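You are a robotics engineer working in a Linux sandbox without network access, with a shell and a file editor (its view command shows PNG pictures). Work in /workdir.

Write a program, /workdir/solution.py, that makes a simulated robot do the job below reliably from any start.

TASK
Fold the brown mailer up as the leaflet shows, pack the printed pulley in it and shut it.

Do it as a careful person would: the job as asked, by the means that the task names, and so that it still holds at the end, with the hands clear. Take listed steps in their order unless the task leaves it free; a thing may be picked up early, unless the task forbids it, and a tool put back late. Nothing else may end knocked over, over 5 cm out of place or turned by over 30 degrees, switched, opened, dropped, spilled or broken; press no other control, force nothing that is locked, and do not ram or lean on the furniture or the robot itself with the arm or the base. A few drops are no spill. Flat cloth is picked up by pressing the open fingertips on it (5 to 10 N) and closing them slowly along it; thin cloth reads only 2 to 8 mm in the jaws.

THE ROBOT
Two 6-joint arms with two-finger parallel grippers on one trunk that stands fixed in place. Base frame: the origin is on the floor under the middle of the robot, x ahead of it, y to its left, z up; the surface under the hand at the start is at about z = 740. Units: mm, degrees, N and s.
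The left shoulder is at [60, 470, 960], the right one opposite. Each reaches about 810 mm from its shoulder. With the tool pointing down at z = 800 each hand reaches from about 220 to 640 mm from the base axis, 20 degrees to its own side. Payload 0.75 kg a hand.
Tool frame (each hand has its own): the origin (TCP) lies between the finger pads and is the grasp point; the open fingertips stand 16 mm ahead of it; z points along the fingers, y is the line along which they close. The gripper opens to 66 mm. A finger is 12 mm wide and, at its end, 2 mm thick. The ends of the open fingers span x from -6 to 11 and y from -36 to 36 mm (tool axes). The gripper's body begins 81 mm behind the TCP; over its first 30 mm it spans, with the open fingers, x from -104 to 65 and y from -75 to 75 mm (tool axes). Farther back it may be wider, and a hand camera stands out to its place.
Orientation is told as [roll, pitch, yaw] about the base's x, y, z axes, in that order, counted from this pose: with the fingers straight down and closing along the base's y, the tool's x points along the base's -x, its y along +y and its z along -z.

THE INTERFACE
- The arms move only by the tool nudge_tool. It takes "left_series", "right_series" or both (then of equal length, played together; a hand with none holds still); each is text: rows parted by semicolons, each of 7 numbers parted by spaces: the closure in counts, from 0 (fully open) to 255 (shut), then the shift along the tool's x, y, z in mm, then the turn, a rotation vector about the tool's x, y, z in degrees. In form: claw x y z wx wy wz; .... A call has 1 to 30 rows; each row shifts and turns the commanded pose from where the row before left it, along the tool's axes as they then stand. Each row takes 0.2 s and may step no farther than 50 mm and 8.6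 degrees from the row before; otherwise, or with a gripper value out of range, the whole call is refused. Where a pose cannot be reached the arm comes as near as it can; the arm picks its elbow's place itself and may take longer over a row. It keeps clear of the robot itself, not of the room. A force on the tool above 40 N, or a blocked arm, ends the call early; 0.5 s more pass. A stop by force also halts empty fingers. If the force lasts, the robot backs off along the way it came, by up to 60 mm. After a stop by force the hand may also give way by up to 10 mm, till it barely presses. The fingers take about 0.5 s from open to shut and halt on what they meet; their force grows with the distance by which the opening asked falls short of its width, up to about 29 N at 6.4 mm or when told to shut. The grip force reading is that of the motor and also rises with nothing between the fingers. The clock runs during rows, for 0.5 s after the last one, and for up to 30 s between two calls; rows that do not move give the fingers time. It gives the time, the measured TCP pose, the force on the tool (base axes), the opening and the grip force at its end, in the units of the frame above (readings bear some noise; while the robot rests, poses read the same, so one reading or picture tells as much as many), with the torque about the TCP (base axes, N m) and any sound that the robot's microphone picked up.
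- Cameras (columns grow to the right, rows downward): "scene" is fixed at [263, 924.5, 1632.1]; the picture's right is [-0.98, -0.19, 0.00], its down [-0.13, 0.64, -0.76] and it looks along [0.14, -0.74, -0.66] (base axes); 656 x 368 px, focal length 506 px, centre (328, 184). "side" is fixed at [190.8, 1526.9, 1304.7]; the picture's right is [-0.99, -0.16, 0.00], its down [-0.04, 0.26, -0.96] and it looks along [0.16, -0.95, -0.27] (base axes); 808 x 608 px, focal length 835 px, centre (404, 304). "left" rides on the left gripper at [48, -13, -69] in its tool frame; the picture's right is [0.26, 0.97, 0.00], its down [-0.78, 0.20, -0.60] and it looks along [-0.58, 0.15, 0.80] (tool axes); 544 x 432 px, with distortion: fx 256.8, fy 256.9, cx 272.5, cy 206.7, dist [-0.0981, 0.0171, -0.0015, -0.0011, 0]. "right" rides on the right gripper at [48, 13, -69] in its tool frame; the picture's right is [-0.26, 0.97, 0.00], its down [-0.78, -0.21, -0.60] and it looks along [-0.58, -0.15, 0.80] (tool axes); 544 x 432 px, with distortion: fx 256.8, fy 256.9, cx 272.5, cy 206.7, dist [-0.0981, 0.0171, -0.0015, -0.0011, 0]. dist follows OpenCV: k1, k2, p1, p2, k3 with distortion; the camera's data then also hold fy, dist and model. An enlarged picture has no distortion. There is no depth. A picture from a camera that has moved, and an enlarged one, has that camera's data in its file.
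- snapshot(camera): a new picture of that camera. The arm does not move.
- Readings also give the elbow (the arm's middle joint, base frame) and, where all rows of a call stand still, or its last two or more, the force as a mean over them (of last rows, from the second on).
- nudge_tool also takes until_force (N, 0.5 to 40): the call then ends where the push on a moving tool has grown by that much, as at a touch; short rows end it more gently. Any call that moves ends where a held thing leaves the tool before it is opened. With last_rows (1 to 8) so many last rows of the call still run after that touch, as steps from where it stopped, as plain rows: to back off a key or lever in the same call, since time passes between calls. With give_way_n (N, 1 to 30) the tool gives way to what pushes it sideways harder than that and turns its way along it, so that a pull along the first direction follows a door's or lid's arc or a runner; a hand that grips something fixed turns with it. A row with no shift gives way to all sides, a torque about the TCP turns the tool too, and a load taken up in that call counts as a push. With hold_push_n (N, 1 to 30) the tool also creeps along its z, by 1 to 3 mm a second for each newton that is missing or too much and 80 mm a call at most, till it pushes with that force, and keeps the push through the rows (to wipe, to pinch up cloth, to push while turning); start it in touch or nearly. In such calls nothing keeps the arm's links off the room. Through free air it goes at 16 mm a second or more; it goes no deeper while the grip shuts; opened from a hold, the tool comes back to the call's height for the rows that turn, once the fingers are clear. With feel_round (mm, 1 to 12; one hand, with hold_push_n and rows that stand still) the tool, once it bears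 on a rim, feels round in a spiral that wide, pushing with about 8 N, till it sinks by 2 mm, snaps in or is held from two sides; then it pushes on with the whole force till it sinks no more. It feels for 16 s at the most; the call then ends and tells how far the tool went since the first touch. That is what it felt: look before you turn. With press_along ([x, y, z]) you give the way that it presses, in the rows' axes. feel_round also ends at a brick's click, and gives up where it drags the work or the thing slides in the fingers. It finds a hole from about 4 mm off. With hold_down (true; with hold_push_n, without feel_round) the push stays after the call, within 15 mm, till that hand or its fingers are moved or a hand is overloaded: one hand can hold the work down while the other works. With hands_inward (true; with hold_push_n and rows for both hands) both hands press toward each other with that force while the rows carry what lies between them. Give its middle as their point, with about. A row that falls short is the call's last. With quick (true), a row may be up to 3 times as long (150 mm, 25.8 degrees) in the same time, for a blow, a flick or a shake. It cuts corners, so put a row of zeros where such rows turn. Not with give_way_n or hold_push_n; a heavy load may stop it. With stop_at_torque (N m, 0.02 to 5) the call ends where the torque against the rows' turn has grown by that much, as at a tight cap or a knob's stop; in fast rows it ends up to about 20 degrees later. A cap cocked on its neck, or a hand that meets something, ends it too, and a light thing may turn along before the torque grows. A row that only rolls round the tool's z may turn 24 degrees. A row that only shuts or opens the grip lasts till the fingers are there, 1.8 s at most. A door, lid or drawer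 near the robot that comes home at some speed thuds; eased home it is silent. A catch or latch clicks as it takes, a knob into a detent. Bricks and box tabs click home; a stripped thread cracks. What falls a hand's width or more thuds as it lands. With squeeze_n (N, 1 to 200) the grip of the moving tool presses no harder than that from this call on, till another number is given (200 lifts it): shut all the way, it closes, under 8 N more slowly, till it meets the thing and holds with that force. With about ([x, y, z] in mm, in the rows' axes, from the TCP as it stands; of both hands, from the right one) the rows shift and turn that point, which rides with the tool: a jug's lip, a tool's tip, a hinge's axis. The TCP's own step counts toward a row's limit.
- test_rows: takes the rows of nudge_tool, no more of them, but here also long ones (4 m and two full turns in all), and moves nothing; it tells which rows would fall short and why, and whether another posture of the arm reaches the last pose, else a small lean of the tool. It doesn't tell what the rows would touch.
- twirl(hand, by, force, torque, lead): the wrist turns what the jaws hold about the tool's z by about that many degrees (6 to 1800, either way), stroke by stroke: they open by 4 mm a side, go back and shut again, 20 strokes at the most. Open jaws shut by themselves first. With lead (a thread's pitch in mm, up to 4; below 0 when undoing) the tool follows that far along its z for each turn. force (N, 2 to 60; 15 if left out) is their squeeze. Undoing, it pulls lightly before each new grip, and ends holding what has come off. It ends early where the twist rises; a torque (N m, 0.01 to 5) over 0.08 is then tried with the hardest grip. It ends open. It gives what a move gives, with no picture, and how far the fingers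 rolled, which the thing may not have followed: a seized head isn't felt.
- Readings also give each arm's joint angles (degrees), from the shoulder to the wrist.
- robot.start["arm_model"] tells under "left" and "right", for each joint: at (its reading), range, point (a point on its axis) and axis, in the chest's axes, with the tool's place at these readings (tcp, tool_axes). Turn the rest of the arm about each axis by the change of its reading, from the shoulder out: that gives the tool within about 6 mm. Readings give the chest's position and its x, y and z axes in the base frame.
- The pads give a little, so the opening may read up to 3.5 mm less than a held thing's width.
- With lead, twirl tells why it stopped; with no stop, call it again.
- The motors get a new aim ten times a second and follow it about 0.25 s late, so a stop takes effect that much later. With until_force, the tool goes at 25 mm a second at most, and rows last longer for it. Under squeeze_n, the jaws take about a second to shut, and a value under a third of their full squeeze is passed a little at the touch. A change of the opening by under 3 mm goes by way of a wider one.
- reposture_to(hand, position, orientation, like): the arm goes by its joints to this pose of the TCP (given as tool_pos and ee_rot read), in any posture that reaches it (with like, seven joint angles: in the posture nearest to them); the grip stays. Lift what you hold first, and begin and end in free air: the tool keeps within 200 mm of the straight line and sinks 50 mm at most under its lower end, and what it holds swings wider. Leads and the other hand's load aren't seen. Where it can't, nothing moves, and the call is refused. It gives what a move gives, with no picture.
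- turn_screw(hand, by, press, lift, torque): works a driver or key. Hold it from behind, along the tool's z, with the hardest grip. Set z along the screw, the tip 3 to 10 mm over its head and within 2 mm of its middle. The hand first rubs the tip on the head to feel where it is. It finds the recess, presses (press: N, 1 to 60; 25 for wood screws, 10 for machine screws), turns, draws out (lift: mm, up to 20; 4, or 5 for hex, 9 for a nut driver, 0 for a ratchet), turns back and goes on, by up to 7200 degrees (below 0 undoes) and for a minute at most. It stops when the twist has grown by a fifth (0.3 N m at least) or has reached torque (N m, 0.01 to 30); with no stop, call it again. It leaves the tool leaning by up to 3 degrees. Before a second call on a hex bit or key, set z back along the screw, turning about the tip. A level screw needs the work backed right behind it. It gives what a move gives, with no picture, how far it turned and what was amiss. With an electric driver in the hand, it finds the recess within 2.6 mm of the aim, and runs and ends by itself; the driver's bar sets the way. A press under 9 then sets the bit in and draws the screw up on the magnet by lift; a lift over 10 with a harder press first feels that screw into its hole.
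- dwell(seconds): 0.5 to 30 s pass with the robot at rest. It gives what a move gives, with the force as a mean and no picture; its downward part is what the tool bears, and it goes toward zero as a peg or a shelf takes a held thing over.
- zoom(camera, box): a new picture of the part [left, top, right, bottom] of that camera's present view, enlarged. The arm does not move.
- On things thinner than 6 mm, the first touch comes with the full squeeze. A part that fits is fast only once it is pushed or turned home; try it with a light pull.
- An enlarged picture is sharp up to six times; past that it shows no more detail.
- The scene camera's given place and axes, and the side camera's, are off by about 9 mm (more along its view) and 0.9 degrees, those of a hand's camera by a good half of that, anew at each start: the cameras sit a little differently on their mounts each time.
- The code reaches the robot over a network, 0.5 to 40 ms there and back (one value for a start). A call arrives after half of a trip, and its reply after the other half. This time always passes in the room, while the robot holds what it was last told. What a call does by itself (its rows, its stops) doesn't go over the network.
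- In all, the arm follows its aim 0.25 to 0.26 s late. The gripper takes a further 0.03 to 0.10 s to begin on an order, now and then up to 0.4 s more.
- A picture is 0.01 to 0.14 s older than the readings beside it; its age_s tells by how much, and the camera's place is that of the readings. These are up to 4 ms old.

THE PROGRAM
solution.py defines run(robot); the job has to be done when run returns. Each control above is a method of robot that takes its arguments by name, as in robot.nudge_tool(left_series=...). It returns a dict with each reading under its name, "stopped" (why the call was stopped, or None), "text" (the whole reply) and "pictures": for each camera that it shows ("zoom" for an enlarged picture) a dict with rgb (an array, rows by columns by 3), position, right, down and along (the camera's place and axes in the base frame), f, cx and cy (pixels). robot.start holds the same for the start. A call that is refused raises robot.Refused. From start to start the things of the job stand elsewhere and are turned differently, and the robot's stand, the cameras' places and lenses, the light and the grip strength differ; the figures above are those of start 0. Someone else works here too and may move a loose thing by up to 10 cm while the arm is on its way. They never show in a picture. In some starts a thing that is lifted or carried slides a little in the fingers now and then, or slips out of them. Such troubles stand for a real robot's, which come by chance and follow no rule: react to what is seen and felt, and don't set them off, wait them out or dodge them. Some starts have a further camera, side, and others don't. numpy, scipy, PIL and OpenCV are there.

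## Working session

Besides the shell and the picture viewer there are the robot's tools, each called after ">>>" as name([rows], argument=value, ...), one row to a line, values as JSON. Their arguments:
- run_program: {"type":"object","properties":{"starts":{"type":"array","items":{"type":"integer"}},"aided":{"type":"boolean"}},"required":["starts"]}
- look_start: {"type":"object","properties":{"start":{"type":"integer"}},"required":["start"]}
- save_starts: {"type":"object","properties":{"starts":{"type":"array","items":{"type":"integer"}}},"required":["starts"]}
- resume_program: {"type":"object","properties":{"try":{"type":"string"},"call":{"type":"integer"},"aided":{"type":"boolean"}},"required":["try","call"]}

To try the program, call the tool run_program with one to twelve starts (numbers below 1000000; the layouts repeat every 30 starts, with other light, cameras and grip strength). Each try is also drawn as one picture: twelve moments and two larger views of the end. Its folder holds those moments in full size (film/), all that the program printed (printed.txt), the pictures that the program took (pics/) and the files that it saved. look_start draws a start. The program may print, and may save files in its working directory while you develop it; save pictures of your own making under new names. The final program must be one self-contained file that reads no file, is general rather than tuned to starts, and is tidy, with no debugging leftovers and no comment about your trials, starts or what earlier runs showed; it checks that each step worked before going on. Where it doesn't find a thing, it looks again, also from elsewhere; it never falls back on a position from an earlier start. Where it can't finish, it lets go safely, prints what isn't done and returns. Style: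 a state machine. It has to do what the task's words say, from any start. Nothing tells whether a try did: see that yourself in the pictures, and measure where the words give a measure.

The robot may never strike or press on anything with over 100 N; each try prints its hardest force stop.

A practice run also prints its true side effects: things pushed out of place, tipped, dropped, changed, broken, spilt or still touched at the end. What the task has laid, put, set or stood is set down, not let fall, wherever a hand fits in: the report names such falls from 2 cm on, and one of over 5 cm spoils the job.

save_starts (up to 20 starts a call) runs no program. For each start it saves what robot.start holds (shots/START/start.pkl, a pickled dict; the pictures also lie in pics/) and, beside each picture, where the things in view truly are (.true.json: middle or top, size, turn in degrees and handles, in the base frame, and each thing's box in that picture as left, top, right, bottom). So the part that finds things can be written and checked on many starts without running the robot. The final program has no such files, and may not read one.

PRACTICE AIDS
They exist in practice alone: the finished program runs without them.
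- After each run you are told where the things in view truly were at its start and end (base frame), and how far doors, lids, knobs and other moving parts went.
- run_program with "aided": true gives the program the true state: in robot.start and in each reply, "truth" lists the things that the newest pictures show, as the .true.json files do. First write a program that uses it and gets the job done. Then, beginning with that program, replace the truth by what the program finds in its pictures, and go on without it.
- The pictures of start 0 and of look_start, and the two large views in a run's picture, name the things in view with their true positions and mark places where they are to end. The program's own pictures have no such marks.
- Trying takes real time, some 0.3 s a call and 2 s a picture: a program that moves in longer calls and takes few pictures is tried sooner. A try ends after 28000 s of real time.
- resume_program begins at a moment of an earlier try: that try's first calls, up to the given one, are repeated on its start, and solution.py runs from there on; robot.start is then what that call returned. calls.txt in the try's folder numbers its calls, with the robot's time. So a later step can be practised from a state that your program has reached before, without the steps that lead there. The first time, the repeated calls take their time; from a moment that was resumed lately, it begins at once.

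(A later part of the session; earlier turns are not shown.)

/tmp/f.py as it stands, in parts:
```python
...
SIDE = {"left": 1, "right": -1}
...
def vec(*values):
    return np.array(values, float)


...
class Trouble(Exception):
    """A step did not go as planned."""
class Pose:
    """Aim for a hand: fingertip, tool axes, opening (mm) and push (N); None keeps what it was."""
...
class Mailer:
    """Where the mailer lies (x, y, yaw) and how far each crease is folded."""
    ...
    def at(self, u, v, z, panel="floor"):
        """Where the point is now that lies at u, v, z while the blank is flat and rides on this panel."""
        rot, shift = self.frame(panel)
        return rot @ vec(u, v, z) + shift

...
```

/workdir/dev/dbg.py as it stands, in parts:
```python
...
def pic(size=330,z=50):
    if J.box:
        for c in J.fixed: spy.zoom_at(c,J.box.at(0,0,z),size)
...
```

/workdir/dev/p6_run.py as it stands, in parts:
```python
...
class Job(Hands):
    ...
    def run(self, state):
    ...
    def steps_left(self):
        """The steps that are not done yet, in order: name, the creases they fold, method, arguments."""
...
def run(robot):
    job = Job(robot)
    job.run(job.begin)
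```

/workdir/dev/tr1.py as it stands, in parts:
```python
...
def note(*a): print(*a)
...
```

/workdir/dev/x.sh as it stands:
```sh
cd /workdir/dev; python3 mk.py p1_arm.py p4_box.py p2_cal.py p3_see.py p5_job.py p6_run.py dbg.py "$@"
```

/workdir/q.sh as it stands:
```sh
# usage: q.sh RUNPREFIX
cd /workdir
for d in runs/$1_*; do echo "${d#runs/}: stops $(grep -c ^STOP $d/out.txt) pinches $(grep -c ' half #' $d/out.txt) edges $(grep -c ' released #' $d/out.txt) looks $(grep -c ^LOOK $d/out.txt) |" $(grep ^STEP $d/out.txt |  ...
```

>>> run_program(starts=[24,23,26,84,113,59], aided=true)

```text
start 24: the program ran to its end; ended at 1046 s after 502 calls; force stops 0; side effects: none; picture: runs/093_start24/film.png
truly, at the start (base frame, mm): brown mailer middle [330.0, -137.0, 741.0], turned -133.0 degrees; printed pulley middle [589.0, -88.0, 756.0], turned -164.0 degrees; brown mailer inside top [333.0, -139.0, 743.0], turned -133.0 degrees; brown mailer right lid wing middle [382.0, -317.0, 741.0], turned to 0.0 degrees (shut 90.0, open 0.0); brown mailer tuck flap middle [502.0, -297.0, 741.0], turned to -0.0 degrees (shut 90.0, open 0.0); brown mailer lid middle [447.0, -245.0, 741.0], turned to -0.0 degrees (shut 90.0, open 0.0); mailer leaflet middle [619.0, -458.0, 873.0], turned -142.0 degrees; brown mailer right back ear middle [314.0, -270.0, 741.0], turned to 0.0 degrees (shut 90.0, open 0.0); brown mailer back wall middle [389.0, -192.0, 741.0], turned to -0.0 degrees (shut 90.0, open 0.0); brown mailer left lid wing middle [513.0, -176.0, 741.0], turned to 0.0 degrees (shut 90.0, open 0.0); brown mailer right outer wall middle [252.0, -221.0, 741.0], turned to -0.0 degrees (shut 90.0, open 0.0); brown mailer right wall top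 middle [232.0, -243.0, 741.0], turned to 0.0 degrees (shut 90.0, open 0.0); brown mailer left front ear middle [346.0, -3.0, 741.0], turned to -0.0 degrees (shut 90.0, open 0.0); brown mailer right inner wall middle [212.0, -264.0, 741.0], turned to 0.0 degrees (shut 90.0, open 0.0); brown mailer front wall middle [272.0, -82.0, 741.0], turned to 0.0 degrees (shut 90.0, open 0.0); brown mailer left outer wall middle [409.0, -53.0, 741.0], turned to -0.0 degrees (shut 90.0, open 0.0)
truly, at the end (base frame, mm): brown mailer middle [380.0, -27.0, 741.0], turned -104.0 degrees; printed pulley middle [389.0, -27.0, 755.0], turned 121.0 degrees; brown mailer inside top [384.0, -28.0, 743.0], turned -104.0 degrees; brown mailer right wall top middle [359.0, -109.0, 794.0], turned to 92.8 degrees (shut 90.0, open 0.0); brown mailer left wall top middle [401.0, 56.0, 795.0], turned to 85.5 degrees (shut 90.0, open 0.0); brown mailer right front ear middle [329.0, -102.0, 767.0], turned to 89.5 degrees (shut 90.0, open 0.0); brown mailer right lid wing middle [361.0, -101.0, 773.0], turned to 90.8 degrees (shut 90.0, open 0.0); brown mailer right outer wall middle [358.0, -113.0, 768.0], turned to 89.5 degrees (shut 90.0, open 0.0); brown mailer left front ear middle [371.0, 63.0, 767.0], turned to 89.5 degrees (shut 90.0, open 0.0); brown mailer right inner wall middle [360.0, -106.0, 768.0], turned to 86.4 degrees (shut 90.0, open 0.0); brown mailer left lid wing middle [399.0, 47.0, 773.0], turned to 92.8 degrees (shut 90.0, open 0.0); brown mailer left outer wall middle [402.0, 59.0, 768.0], turned to 89.5 degrees (shut 90.0, open 0.0); brown mailer right back ear middle [388.0, -117.0, 766.0], turned to 89.5 degrees (shut 90.0, open 0.0); brown mailer left inner wall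 middle [400.0, 52.0, 769.0], turned to 93.7 degrees (shut 90.0, open 0.0); brown mailer lid middle [380.0, -27.0, 792.0], turned to 91.0 degrees (shut 90.0, open 0.0); brown mailer left back ear middle [430.0, 48.0, 766.0], turned to 89.5 degrees (shut 90.0, open 0.0)
truly, parts that move: brown mailer right lid wing turns from 90 (shut) to 0 (open) degrees: 0 at the start, -6.2 to 152.6 on the way, 90.8 at the end; brown mailer tuck flap turns from 90 (shut) to 0 (open) degrees: -0 at the start, -14.4 to 125.4 on the way, 88.5 at the end; brown mailer lid turns from 90 (shut) to 0 (open) degrees: -0 at the start, -0.4 to 91.1 on the way, 91 at the end; brown mailer right back ear turns from 90 (shut) to 0 (open) degrees: 0 at the start, -27.8 to 142.2 on the way, 89.5 at the end; brown mailer back wall turns from 90 (shut) to 0 (open) degrees: -0 at the start, -0 to 91.5 on the way, 91.4 at the end; brown mailer left lid wing turns from 90 (shut) to 0 (open) degrees: 0 at the start, 0 to 155.7 on the way, 92.8 at the end; brown mailer right outer wall turns from 90 (shut) to 0 (open) degrees: -0 at the start, -0.5 to 90.5 on the way, 89.5 at the end; brown mailer right wall top turns from 90 (shut) to 0 (open) degrees: 0 at the start, -1.2 to 98.5 on the way, 92.8 at the end

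start 23: the program ran to its end; ended at 1100 s after 542 calls; force stops 0; side effects: none; picture: runs/093_start23/film.png
truly, at the start (base frame, mm): brown mailer middle [293.0, -116.0, 741.0], turned -123.0 degrees; printed pulley middle [562.0, -2.0, 756.0], turned -166.0 degrees; brown mailer inside top [297.0, -118.0, 743.0], turned -123.0 degrees; mailer leaflet middle [585.0, -446.0, 873.0], turned -141.0 degrees; brown mailer tuck flap middle [490.0, -244.0, 741.0], turned to -0.0 degrees (shut 90.0, open 0.0); brown mailer right lid wing middle [375.0, -284.0, 741.0], turned to 0.0 degrees (shut 90.0, open 0.0); brown mailer lid middle [427.0, -203.0, 741.0], turned to -0.0 degrees (shut 90.0, open 0.0); brown mailer left inner wall middle [389.0, 30.0, 741.0], turned to 0.0 degrees (shut 90.0, open 0.0); brown mailer left wall top middle [373.0, 5.0, 741.0], turned to 0.0 degrees (shut 90.0, open 0.0); brown mailer left front ear middle [286.0, 18.0, 741.0], turned to -0.0 degrees (shut 90.0, open 0.0); brown mailer left outer wall middle [356.0, -20.0, 741.0], turned to -0.0 degrees (shut 90.0, open 0.0); brown mailer right back ear middle [300.0, -250.0, 741.0], turned to 0.0 degrees (shut 90.0, open 0.0); brown mailer left back ear middle [419.0, -68.0, 741.0], turned to 0.0 degrees (shut 90.0, open 0.0); brown mailer back wall middle [361.0, -160.0, 741.0], turned to -0.0 degrees (shut 90.0, open 0.0); brown mailer front wall middle [226.0, -72.0, 741.0], turned to 0.0 degrees (shut 90.0, open 0.0); brown mailer left lid wing middle [480.0, -123.0, 741.0], turned to 0.0 degrees (shut 90.0, open 0.0)
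truly, at the end (base frame, mm): brown mailer middle [357.0, -17.0, 741.0], turned -95.0 degrees; printed pulley middle [364.0, -17.0, 755.0], turned 133.0 degrees; brown mailer inside top [361.0, -17.0, 743.0], turned -95.0 degrees; brown mailer left wall top middle [365.0, 68.0, 795.0], turned to 86.0 degrees (shut 90.0, open 0.0); brown mailer right wall top middle [350.0, -102.0, 794.0], turned to 93.0 degrees (shut 90.0, open 0.0); brown mailer left front ear middle [334.0, 70.0, 767.0], turned to 89.5 degrees (shut 90.0, open 0.0); brown mailer left lid wing middle [364.0, 59.0, 773.0], turned to 91.8 degrees (shut 90.0, open 0.0); brown mailer left outer wall middle [365.0, 71.0, 768.0], turned to 89.5 degrees (shut 90.0, open 0.0); brown mailer left inner wall middle [364.0, 64.0, 769.0], turned to 93.2 degrees (shut 90.0, open 0.0); brown mailer right front ear middle [319.0, -99.0, 767.0], turned to 89.5 degrees (shut 90.0, open 0.0); brown mailer right lid wing middle [351.0, -93.0, 773.0], turned to 91.0 degrees (shut 90.0, open 0.0); brown mailer right outer wall middle [350.0, -105.0, 768.0], turned to 89.5 degrees (shut 90.0, open 0.0); brown mailer right inner wall middle [351.0, -98.0, 768.0], turned to 86.2 degrees (shut 90.0, open 0.0); brown mailer left back ear middle [394.0, 65.0, 766.0], turned to 89.5 degrees (shut 90.0, open 0.0); brown mailer right back ear middle [380.0, -104.0, 766.0], turned to 89.5 degrees (shut 90.0, open 0.0); brown mailer lid middle [358.0, -17.0, 792.0], turned to 91.0 degrees (shut 90.0, open 0.0)
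truly, parts that move: brown mailer tuck flap turns from 90 (shut) to 0 (open) degrees: -0 at the start, -15.6 to 126.2 on the way, 88.5 at the end; brown mailer right lid wing turns from 90 (shut) to 0 (open) degrees: 0 at the start, -9.3 to 153 on the way, 91 at the end; brown mailer lid turns from 90 (shut) to 0 (open) degrees: -0 at the start, -0.1 to 91.1 on the way, 91 at the end; brown mailer left inner wall turns from 90 (shut) to 0 (open) degrees: 0 at the start, 0 to 110.3 on the way, 93.2 at the end; brown mailer left wall top turns from 90 (shut) to 0 (open) degrees: 0 at the start, -1 to 94.4 on the way, 86 at the end; brown mailer left front ear turns from 90 (shut) to 0 (open) degrees: -0 at the start, -14.6 to 150.2 on the way, 89.5 at the end; brown mailer left outer wall turns from 90 (shut) to 0 (open) degrees: -0 at the start, -8.1 to 90.5 on the way, 89.5 at the end; brown mailer right back ear turns from 90 (shut) to 0 (open) degrees: 0 at the start, -26.7 to 144.2 on the way, 89.5 at the end

start 26: the program ran to its end; ended at 917 s after 450 calls; force stops 0; side effects: none; picture: runs/093_start26/film.png
truly, at the start (base frame, mm): brown mailer middle [322.0, 39.0, 741.0], turned -93.0 degrees; printed pulley middle [530.0, 319.0, 756.0], turned 142.0 degrees; brown mailer inside top [326.0, 38.0, 743.0], turned -93.0 degrees; brown mailer right outer wall middle [316.0, -76.0, 741.0], turned to -0.0 degrees (shut 90.0, open 0.0); brown mailer right front ear middle [237.0, -65.0, 741.0], turned to -0.0 degrees (shut 90.0, open 0.0); brown mailer front wall middle [242.0, 43.0, 741.0], turned to 0.0 degrees (shut 90.0, open 0.0); brown mailer right wall top middle [314.0, -106.0, 741.0], turned to 0.0 degrees (shut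 90.0, open 0.0); brown mailer right back ear middle [395.0, -74.0, 741.0], turned to 0.0 degrees (shut 90.0, open 0.0); brown mailer right inner wall middle [313.0, -135.0, 741.0], turned to 0.0 degrees (shut 90.0, open 0.0); brown mailer back wall middle [403.0, 34.0, 741.0], turned to -0.0 degrees (shut 90.0, open 0.0); brown mailer left front ear middle [249.0, 151.0, 741.0], turned to -0.0 degrees (shut 90.0, open 0.0); brown mailer left outer wall middle [329.0, 153.0, 741.0], turned to -0.0 degrees (shut 90.0, open 0.0); order tray middle [530.0, 319.0, 745.0], turned 142.0 degrees; brown mailer right lid wing middle [477.0, -67.0, 741.0], turned to 0.0 degrees (shut 90.0, open 0.0); brown mailer left back ear middle [408.0, 142.0, 741.0], turned to 0.0 degrees (shut 90.0, open 0.0); brown mailer lid middle [482.0, 30.0, 741.0], turned to -0.0 degrees (shut 90.0, open 0.0)
truly, at the end (base frame, mm): brown mailer middle [359.0, -13.0, 741.0], turned -94.0 degrees; printed pulley middle [363.0, -14.0, 755.0], turned 54.0 degrees; brown mailer inside top [363.0, -13.0, 743.0], turned -94.0 degrees; brown mailer left wall top middle [365.0, 72.0, 795.0], turned to 86.0 degrees (shut 90.0, open 0.0); brown mailer right wall top middle [353.0, -98.0, 794.0], turned to 90.9 degrees (shut 90.0, open 0.0); brown mailer left front ear middle [334.0, 74.0, 767.0], turned to 89.5 degrees (shut 90.0, open 0.0); brown mailer left outer wall middle [365.0, 75.0, 768.0], turned to 89.5 degrees (shut 90.0, open 0.0); brown mailer left lid wing middle [365.0, 63.0, 773.0], turned to 93.1 degrees (shut 90.0, open 0.0); brown mailer left inner wall middle [365.0, 68.0, 769.0], turned to 93.2 degrees (shut 90.0, open 0.0); brown mailer right front ear middle [322.0, -96.0, 767.0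], turned to 89.5 degrees (shut 90.0, open 0.0); brown mailer right lid wing middle [353.0, -90.0, 773.0], turned to 90.6 degrees (shut 90.0, open 0.0); brown mailer right outer wall middle [352.0, -101.0, 768.0], turned to 89.5 degrees (shut 90.0, open 0.0); brown mailer right inner wall middle [353.0, -94.0, 768.0], turned to 88.3 degrees (shut 90.0, open 0.0); brown mailer left back ear middle [395.0, 70.0, 766.0], turned to 89.5 degrees (shut 90.0, open 0.0); brown mailer right back ear middle [382.0, -100.0, 766.0], turned to 89.5 degrees (shut 90.0, open 0.0); brown mailer lid middle [359.0, -13.0, 792.0], turned to 91.0 degrees (shut 90.0, open 0.0)
truly, parts that move: brown mailer right outer wall turns from 90 (shut) to 0 (open) degrees: -0 at the start, -0.1 to 90.5 on the way, 89.5 at the end; brown mailer right front ear turns from 90 (shut) to 0 (open) degrees: -0 at the start, -19.9 to 144.7 on the way, 89.5 at the end; brown mailer front wall turns from 90 (shut) to 0 (open) degrees: 0 at the start, 0 to 143.3 on the way, 89 at the end; brown mailer right wall top turns from 90 (shut) to 0 (open) degrees: 0 at the start, -1 to 97.4 on the way, 90.9 at the end; brown mailer right back ear turns from 90 (shut) to 0 (open) degrees: 0 at the start, -26 to 143.7 on the way, 89.5 at the end; brown mailer right inner wall turns from 90 (shut) to 0 (open) degrees: 0 at the start, 0 to 109.4 on the way, 88.3 at the end; brown mailer back wall turns from 90 (shut) to 0 (open) degrees: -0 at the start, -0 to 91.5 on the way, 91.4 at the end; brown mailer left front ear turns from 90 (shut) to 0 (open) degrees: -0 at the start, -21.3 to 149.6 on the way, 89.5 at the end

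start 84: the program ran to its end; ended at 1080 s after 533 calls; force stops 0; side effects: none; picture: runs/093_start84/film.png
truly, at the start (base frame, mm): brown mailer middle [330.0, -137.0, 741.0], turned -133.0 degrees; printed pulley middle [589.0, -88.0, 756.0], turned -164.0 degrees; brown mailer inside top [333.0, -139.0, 743.0], turned -133.0 degrees; brown mailer left front ear middle [346.0, -3.0, 741.0], turned to -0.0 degrees (shut 90.0, open 0.0); brown mailer left wall top middle [429.0, -31.0, 741.0], turned to 0.0 degrees (shut 90.0, open 0.0); brown mailer left outer wall middle [409.0, -53.0, 741.0], turned to -0.0 degrees (shut 90.0, open 0.0); brown mailer left inner wall middle [449.0, -9.0, 741.0], turned to 0.0 degrees (shut 90.0, open 0.0); brown mailer front wall middle [272.0, -82.0, 741.0], turned to 0.0 degrees (shut 90.0, open 0.0); brown mailer left back ear middle [462.0, -111.0, 741.0], turned to 0.0 degrees (shut 90.0, open 0.0); brown mailer right lid wing middle [382.0, -317.0, 741.0], turned to 0.0 degrees (shut 90.0, open 0.0); brown mailer lid middle [447.0, -245.0, 741.0], turned to -0.0 degrees (shut 90.0, open 0.0); brown mailer right back ear middle [314.0, -270.0, 741.0], turned to 0.0 degrees (shut 90.0, open 0.0); brown mailer tuck flap middle [502.0, -297.0, 741.0], turned to -0.0 degrees (shut 90.0, open 0.0); brown mailer back wall middle [389.0, -192.0, 741.0], turned to -0.0 degrees (shut 90.0, open 0.0); mailer leaflet middle [619.0, -458.0, 873.0], turned -142.0 degrees; brown mailer right front ear middle [198.0, -162.0, 741.0], turned to -0.0 degrees (shut 90.0, open 0.0)
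truly, at the end (base frame, mm): brown mailer middle [384.0, -34.0, 741.0], turned -102.0 degrees; printed pulley middle [395.0, -33.0, 755.0], turned 120.0 degrees; brown mailer inside top [388.0, -34.0, 743.0], turned -102.0 degrees; brown mailer left wall top middle [401.0, 50.0, 795.0], turned to 87.9 degrees (shut 90.0, open 0.0); brown mailer right wall top middle [366.0, -117.0, 794.0], turned to 93.3 degrees (shut 90.0, open 0.0); brown mailer left front ear middle [371.0, 56.0, 767.0], turned to 89.5 degrees (shut 90.0, open 0.0); brown mailer left lid wing middle [399.0, 41.0, 773.0], turned to 93.0 degrees (shut 90.0, open 0.0); brown mailer left outer wall middle [402.0, 53.0, 768.0], turned to 89.5 degrees (shut 90.0, open 0.0); brown mailer left inner wall middle [400.0, 46.0, 769.0], turned to 91.3 degrees (shut 90.0, open 0.0); brown mailer right front ear middle [336.0, -111.0, 767.0], turned to 89.5 degrees (shut 90.0, open 0.0); brown mailer right lid wing middle [368.0, -108.0, 773.0], turned to 92.4 degrees (shut 90.0, open 0.0); brown mailer right outer wall middle [366.0, -120.0, 768.0], turned to 89.5 degrees (shut 90.0, open 0.0); brown mailer right inner wall middle [367.0, -113.0, 768.0], turned to 85.9 degrees (shut 90.0, open 0.0); brown mailer left back ear middle [430.0, 44.0, 766.0], turned to 89.5 degrees (shut 90.0, open 0.0); brown mailer right back ear middle [396.0, -123.0, 766.0], turned to 89.5 degrees (shut 90.0, open 0.0); brown mailer lid middle [384.0, -34.0, 792.0], turned to 91.0 degrees (shut 90.0, open 0.0)
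truly, parts that move: brown mailer left front ear turns from 90 (shut) to 0 (open) degrees: -0 at the start, -28 to 152.8 on the way, 89.5 at the end; brown mailer left wall top turns from 90 (shut) to 0 (open) degrees: 0 at the start, -1 to 97.9 on the way, 87.9 at the end; brown mailer left outer wall turns from 90 (shut) to 0 (open) degrees: -0 at the start, -1.6 to 90.5 on the way, 89.5 at the end; brown mailer left inner wall turns from 90 (shut) to 0 (open) degrees: 0 at the start, 0 to 110.4 on the way, 91.3 at the end; brown mailer front wall turns from 90 (shut) to 0 (open) degrees: 0 at the start, 0 to 146.2 on the way, 88.9 at the end; brown mailer left back ear turns from 90 (shut) to 0 (open) degrees: 0 at the start, -31 to 143.6 on the way, 89.5 at the end; brown mailer right lid wing turns from 90 (shut) to 0 (open) degrees: 0 at the start, -9.7 to 155.1 on the way, 92.4 at the end; brown mailer lid turns from 90 (shut) to 0 (open) degrees: -0 at the start, -0.2 to 91.1 on the way, 91 at the end

start 113: the program ran to its end; ended at 1105 s after 538 calls; force stops 0; side effects: none; picture: runs/093_start113/film.png
truly, at the start (base frame, mm): brown mailer middle [293.0, -116.0, 741.0], turned -123.0 degrees; printed pulley middle [562.0, -2.0, 756.0], turned -166.0 degrees; brown mailer inside top [297.0, -118.0, 743.0], turned -123.0 degrees; brown mailer right lid wing middle [375.0, -284.0, 741.0], turned to 0.0 degrees (shut 90.0, open 0.0); brown mailer lid middle [427.0, -203.0, 741.0], turned to -0.0 degrees (shut 90.0, open 0.0); brown mailer right back ear middle [300.0, -250.0, 741.0], turned to 0.0 degrees (shut 90.0, open 0.0); brown mailer tuck flap middle [490.0, -244.0, 741.0], turned to -0.0 degrees (shut 90.0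, open 0.0); mailer leaflet middle [585.0, -446.0, 873.0], turned -141.0 degrees; brown mailer back wall middle [361.0, -160.0, 741.0], turned to -0.0 degrees (shut 90.0, open 0.0); brown mailer right outer wall middle [230.0, -212.0, 741.0], turned to -0.0 degrees (shut 90.0, open 0.0); brown mailer right wall top middle [214.0, -237.0, 741.0], turned to 0.0 degrees (shut 90.0, open 0.0); brown mailer left lid wing middle [480.0, -123.0, 741.0], turned to 0.0 degrees (shut 90.0, open 0.0); brown mailer right inner wall middle [198.0, -262.0, 741.0], turned to 0.0 degrees (shut 90.0, open 0.0); brown mailer left back ear middle [419.0, -68.0, 741.0], turned to 0.0 degrees (shut 90.0, open 0.0); brown mailer right front ear middle [168.0, -163.0, 741.0], turned to -0.0 degrees (shut 90.0, open 0.0); brown mailer left outer wall middle [356.0, -20.0, 741.0], turned to -0.0 degrees (shut 90.0, open 0.0)
truly, at the end (base frame, mm): brown mailer middle [350.0, -15.0, 741.0], turned -90.0 degrees; printed pulley middle [355.0, -12.0, 755.0], turned 136.0 degrees; brown mailer inside top [354.0, -15.0, 743.0], turned -90.0 degrees; brown mailer left wall top middle [350.0, 70.0, 795.0], turned to 87.6 degrees (shut 90.0, open 0.0); brown mailer right wall top middle [350.0, -100.0, 795.0], turned to 89.1 degrees (shut 90.0, open 0.0); brown mailer left outer wall middle [350.0, 74.0, 768.0], turned to 89.5 degrees (shut 90.0, open 0.0); brown mailer left lid wing middle [350.0, 61.0, 773.0], turned to 93.8 degrees (shut 90.0, open 0.0); brown mailer left front ear middle [319.0, 70.0, 767.0], turned to 89.5 degrees (shut 90.0, open 0.0); brown mailer right front ear middle [319.0, -100.0, 767.0], turned to 89.5 degrees (shut 90.0, open 0.0); brown mailer left inner wall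 middle [350.0, 67.0, 769.0], turned to 91.7 degrees (shut 90.0, open 0.0); brown mailer right lid wing middle [350.0, -91.0, 773.0], turned to 91.5 degrees (shut 90.0, open 0.0); brown mailer right outer wall middle [350.0, -103.0, 768.0], turned to 89.5 degrees (shut 90.0, open 0.0); brown mailer right inner wall middle [350.0, -96.0, 769.0], turned to 90.1 degrees (shut 90.0, open 0.0); brown mailer left back ear middle [380.0, 70.0, 766.0], turned to 89.5 degrees (shut 90.0, open 0.0); brown mailer right back ear middle [380.0, -100.0, 766.0], turned to 89.5 degrees (shut 90.0, open 0.0); brown mailer lid middle [350.0, -15.0, 792.0], turned to 91.0 degrees (shut 90.0, open 0.0)
truly, parts that move: brown mailer right lid wing turns from 90 (shut) to 0 (open) degrees: 0 at the start, -9.1 to 153.6 on the way, 91.5 at the end; brown mailer lid turns from 90 (shut) to 0 (open) degrees: -0 at the start, -1 to 91.1 on the way, 91 at the end; brown mailer right back ear turns from 90 (shut) to 0 (open) degrees: 0 at the start, -40.2 to 143.7 on the way, 89.5 at the end; brown mailer tuck flap turns from 90 (shut) to 0 (open) degrees: -0 at the start, -16.6 to 124.9 on the way, 88.5 at the end; brown mailer back wall turns from 90 (shut) to 0 (open) degrees: -0 at the start, -0 to 91.5 on the way, 91.4 at the end; brown mailer right outer wall turns from 90 (shut) to 0 (open) degrees: -0 at the start, -0.2 to 90.5 on the way, 89.5 at the end; brown mailer right wall top turns from 90 (shut) to 0 (open) degrees: 0 at the start, -1.1 to 98.4 on the way, 89.1 at the end; brown mailer left lid wing turns from 90 (shut) to 0 (open) degrees: 0 at the start, 0 to 157.4 on the way, 93.8 at the end

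start 59: the program ran to its end; ended at 966 s after 480 calls; force stops 0; side effects: none; picture: runs/093_start59/film.png
truly, at the start (base frame, mm): brown mailer middle [389.0, -64.0, 741.0], turned -166.0 degrees; printed pulley middle [644.0, 92.0, 756.0], turned -124.0 degrees; brown mailer inside top [390.0, -67.0, 743.0], turned -166.0 degrees; brown mailer back wall middle [409.0, -142.0, 741.0], turned to -0.0 degrees (shut 90.0, open 0.0); brown mailer lid middle [428.0, -218.0, 741.0], turned to -0.0 degrees (shut 90.0, open 0.0); brown mailer right back ear middle [303.0, -167.0, 741.0], turned to 0.0 degrees (shut 90.0, open 0.0); brown mailer right lid wing middle [335.0, -243.0, 741.0], turned to 0.0 degrees (shut 90.0, open 0.0); brown mailer right outer wall middle [278.0, -91.0, 741.0], turned to -0.0 degrees (shut 90.0, open 0.0); brown mailer front wall middle [370.0, 14.0, 741.0], turned to 0.0 degrees (shut 90.0, open 0.0); brown mailer left back ear middle [514.0, -114.0, 741.0], turned to 0.0 degrees (shut 90.0, open 0.0); brown mailer left front ear middle [475.0, 39.0, 741.0], turned to -0.0 degrees (shut 90.0, open 0.0); brown mailer tuck flap middle [446.0, -291.0, 741.0], turned to -0.0 degrees (shut 90.0, open 0.0); brown mailer left lid wing middle [521.0, -196.0, 741.0], turned to 0.0 degrees (shut 90.0, open 0.0); brown mailer right wall top middle [249.0, -98.0, 741.0], turned to 0.0 degrees (shut 90.0, open 0.0); brown mailer right inner wall middle [220.0, -106.0, 741.0], turned to 0.0 degrees (shut 90.0, open 0.0); brown mailer left outer wall middle [501.0, -36.0, 741.0], turned to -0.0 degrees (shut 90.0, open 0.0)
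truly, at the end (base frame, mm): brown mailer middle [356.0, -17.0, 741.0], turned -90.0 degrees; printed pulley middle [360.0, -16.0, 755.0], turned -90.0 degrees; brown mailer inside top [360.0, -17.0, 743.0], turned -90.0 degrees; brown mailer left wall top middle [356.0, 68.0, 795.0], turned to 88.3 degrees (shut 90.0, open 0.0); brown mailer right wall top middle [356.0, -102.0, 794.0], turned to 93.1 degrees (shut 90.0, open 0.0); brown mailer left lid wing middle [356.0, 60.0, 773.0], turned to 91.4 degrees (shut 90.0, open 0.0); brown mailer left outer wall middle [356.0, 72.0, 768.0], turned to 89.5 degrees (shut 90.0, open 0.0); brown mailer left front ear middle [325.0, 68.0, 767.0], turned to 89.5 degrees (shut 90.0, open 0.0); brown mailer right front ear middle [325.0, -102.0, 767.0], turned to 89.5 degrees (shut 90.0, open 0.0); brown mailer left inner wall middle [356.0, 64.0, 769.0], turned to 90.9 degrees (shut 90.0, open 0.0); brown mailer right lid wing middle [356.0, -93.0, 773.0], turned to 91.9 degrees (shut 90.0, open 0.0); brown mailer right outer wall middle [355.0, -106.0, 768.0], turned to 89.5 degrees (shut 90.0, open 0.0); brown mailer right inner wall middle [356.0, -98.0, 768.0], turned to 86.1 degrees (shut 90.0, open 0.0); brown mailer left back ear middle [386.0, 68.0, 766.0], turned to 89.5 degrees (shut 90.0, open 0.0); brown mailer right back ear middle [385.0, -102.0, 766.0], turned to 89.5 degrees (shut 90.0, open 0.0); brown mailer lid middle [356.0, -17.0, 792.0], turned to 91.0 degrees (shut 90.0, open 0.0)
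truly, parts that move: brown mailer back wall turns from 90 (shut) to 0 (open) degrees: -0 at the start, -0 to 91.5 on the way, 91.4 at the end; brown mailer lid turns from 90 (shut) to 0 (open) degrees: -0 at the start, -0.1 to 91.1 on the way, 91 at the end; brown mailer right back ear turns from 90 (shut) to 0 (open) degrees: 0 at the start, -27.8 to 144 on the way, 89.5 at the end; brown mailer right lid wing turns from 90 (shut) to 0 (open) degrees: 0 at the start, -7.7 to 154.4 on the way, 91.9 at the end; brown mailer right outer wall turns from 90 (shut) to 0 (open) degrees: -0 at the start, -0.1 to 90.5 on the way, 89.5 at the end; brown mailer front wall turns from 90 (shut) to 0 (open) degrees: 0 at the start, 0 to 141.6 on the way, 88.9 at the end; brown mailer left back ear turns from 90 (shut) to 0 (open) degrees: 0 at the start, -27.8 to 144.9 on the way, 89.5 at the end; brown mailer left front ear turns from 90 (shut) to 0 (open) degrees: -0 at the start, -17.2 to 148.9 on the way, 89.5 at the end
```

```bash
cd /workdir; cp dev/old/v63/final.py solution.py; sh q.sh 093; grep -h '^tray\|^aside\|^work\|^grip' runs/093_start{24,23}/out.txt
```

```text
093_start113: stops 2 pinches 6 edges 2 looks 21 | 3 move the mailer within reach | 1
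093_start23: stops 2 pinches 4 edges 4 looks 22 | 3 move the mailer within reach | 1
093_start24: stops 2 pinches 2 edges 2 looks 20 | 2 move the mailer within reach | 1
093_start26: stops 2 pinches 2 edges 2 looks 17 | | 1
093_start59: stops 2 pinches 2 edges 2 looks 19 | 3 move the mailer within reach | 1
093_start84: stops 2 pinches 4 edges 2 looks 21 | 3 move the mailer within reach | 1
tray [589 -89 16] 1.0
aside [724 -149 1.0] 51.01913527453295 6.7425788845763
work [array([376, -35, -11]), array([364, -20, -5])] [589 -88 744]
tray [590 -89 15] 1.0
grip ('right', array([-38, -54])) 2.2638449480345884 [724 -149 1.0]
tray [719 -145 2.0] 1.0
tray [720 -147 1.0] 1.0
grip ('right', array([-38, -54])) -0.005665158530703707 [589 -89 16]
tray [596 -92 14] 1.0
tray [569 -5 14] 1.0
aside [719 -155 -31] 30.57799650869372 7.423829657364488
work [array([376, -35, -11]), array([364, -20, -5])] [569 -5 744]
tray [569 -4 14] 1.0
grip ('right', array([-64, -28])) -3.9450246751672466 [719 -155 -31]
tray [722 -144 -30] 1.0
tray [721 -146 -30] 1.0
grip ('right', array([-64, -28])) -3.9700272415626614 [569 -5 14]
tray [578 -11 13] 1.0
```

View /workdir/runs/093_start24/film.png

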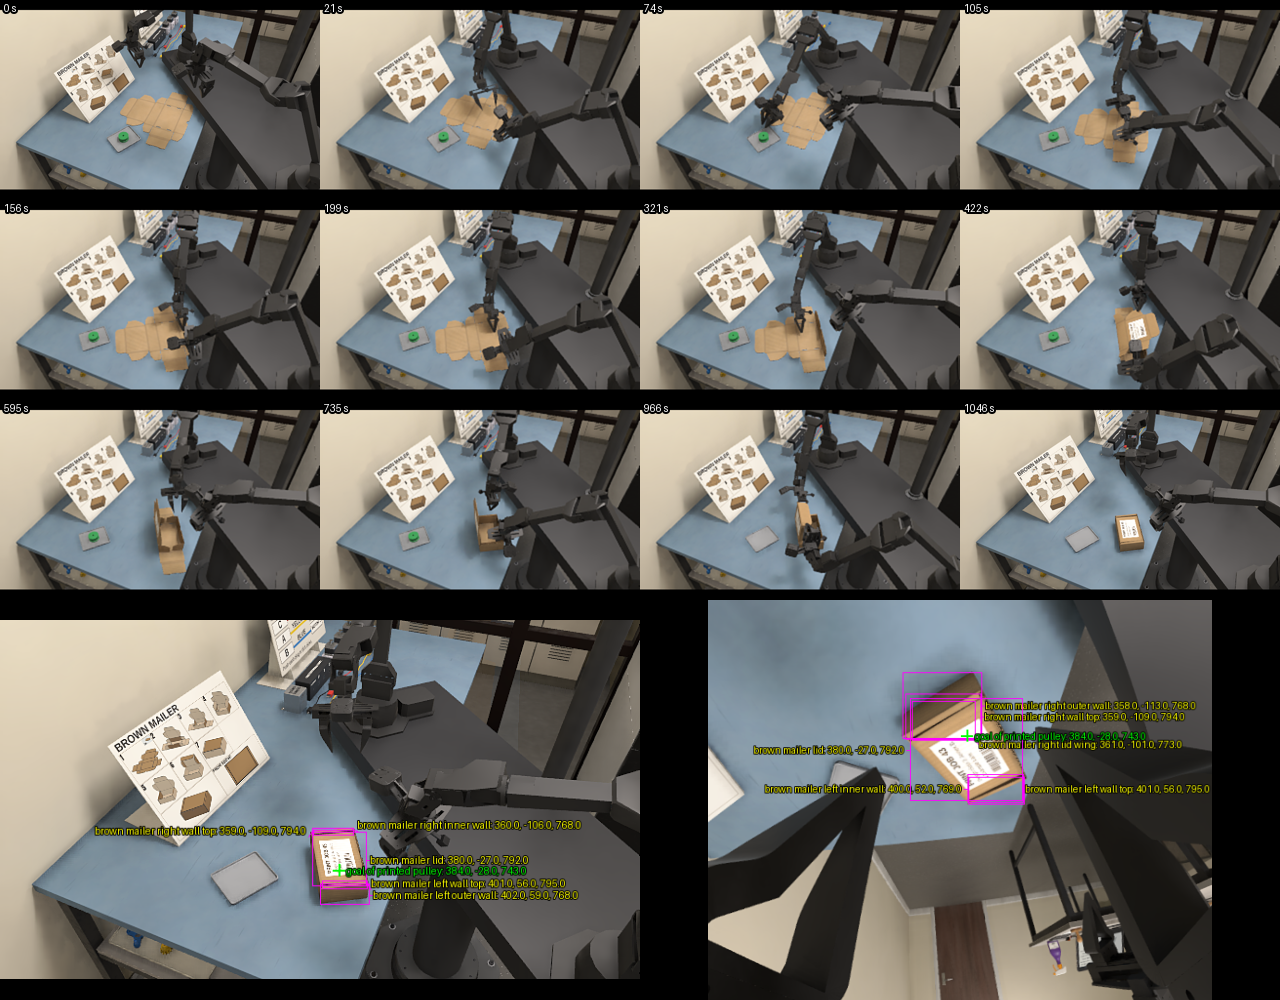

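```bash
cd /workdir; mkdir -p dev/old/v64; cp dev/p[1-6]_*.py dev/old/v64/; (cd dev; python3 fin.py old/v64/final.py); grep -h ^STOP runs/093_start24/out.txt | cut -c1-160; grep -h '^STEP\|^LOOK' runs/093_start23/out.txt | cut -c1-90 | head -24
```

```text
unused top set()
unused attrs set()
unused methods set()
1827 lines
STOP stopped in row 5 (left hand): the held thing left the tool; 
STOP stopped in row 6 (right hand): the held thing left the tool;
STEP slide the tray aside
LOOK #50 0.96 (299 -117 -33)  | err [6 -1.0 -0.3] 
STEP move the mailer within reach
LOOK #61 1.00 (387 -22 -20)  | err [6 -0.3 -0.2] 
STEP move the mailer within reach
LOOK #72 0.99 (379 -33 -14)  | err [6 0.1 -0.5] 
STEP look the mailer over
LOOK #81 1.00 (379 -33 -13)  | err [0.0 0.0 -0.2] 
STEP lift a front ear
LOOK #99 1.00 (379 -32 -13) lfe=17 | err [0.0 0.0 -0.3] 
STEP raise the front wall
LOOK #112 1.01 (380 -32 -13) F=18 lfe=10 | err [-0.4 -0.5 -0.3] 
STEP fold the front wall
LOOK #132 0.99 (382 -31 -15) F=85 | err [-0.9 -1.0 -0.3] 
STEP lift a back ear
LOOK #167 1.00 (381 -31 -13) lbe=53 | err [-0.2 -0.6 0.5] 
LOOK #170 0.99 (381 -31 -13) lfe=-2 lbe=53 | err [0.2 -0.6 0.6] 
STEP fold the back wall
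LOOK #203 0.94 (385 -29 -13) B=83 lid=7 lbe=-6 rbe=-13 | err [-0.6 -0.4 -0.1] 
STEP fold the right ears
LOOK #234 0.92 (389 -31 -12) rfe=82 rbe=83 | err [0.0 -0.0 0.0] 
STEP fold the left ears
LOOK #265 0.93 (391 -31 -12) lfe=84 lbe=82 | err [0.3 -0.5 -0.3] 
STEP straighten the walls
```

```bash
cd /workdir/dev; cat > e16.py <<'E'
PLANS={295:({'move the mailer within reach':(-60,70,0),'lift a back ear':(40,-50,8)},(70,-60),(190,19)),
       365:({'lift a front ear':(0,-80,0),'roll the left side':(50,40,0)},None,(95,66)),
       356:({'fold the front wall':(0,80,0),'pack the pulley':(-40,-60,0),'shut the lid':(30,60,0)},None,None),
       330:({'look the mailer over':(60,60,10),'fold the right wing':(-30,70,0)},(-50,-80),(20,66))}
def exp():
    x=[t for t in spy.start['truth'] if t['name']=='brown mailer'][0]['centre'][0]
    shifts,pshift,drop=PLANS[min(PLANS,key=lambda k:abs(k-x))]; todo={'p':pshift,'d':drop}
    old=J.choose
    def choose():
        left=J.steps_left(); r=old()
        if left and left[0][0] in shifts:
            d=shifts.pop(left[0][0]); note('INJECT',d); J.box=Mailer(J.box.place+d,J.box.angles)
        if left and left[0][0]=='pack the pulley' and todo['p']:
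            J.pulley=J.pulley+vec(*todo['p'],0); todo['p']=None; note('INJECT pulley')
        return r
    J.choose=choose
    go=J.go
    def go2(hand,way,*a,**k):
        if todo['d'] and isinstance(way,list) and len(way)==5 and J.arms[hand].opening>15 and J.arms[hand].claw==255:
            v,z=todo['d']; todo['d']=None; s=SIDE[hand]; grasp=way[0].tip-J.box.at(-28,s*150,19); n=0 if v>150 else 2
            go(hand,way[:n]+[Pose(J.box.at(-28,s*v,z)+grasp)]); go(hand,Pose(opening=66),rest=6); note('INJECT drop')
            go(hand,Pose(J.arms[hand].aim[0]+vec(0,0,45))); go(hand,Pose(opening=0),rest=3); pic(); raise Trouble('injected drop')
        go(hand,way,*a,**k)
    J.go=go2
    J.run(J.begin)
E
sh x.sh e16.py
```

```text
(no output)
```

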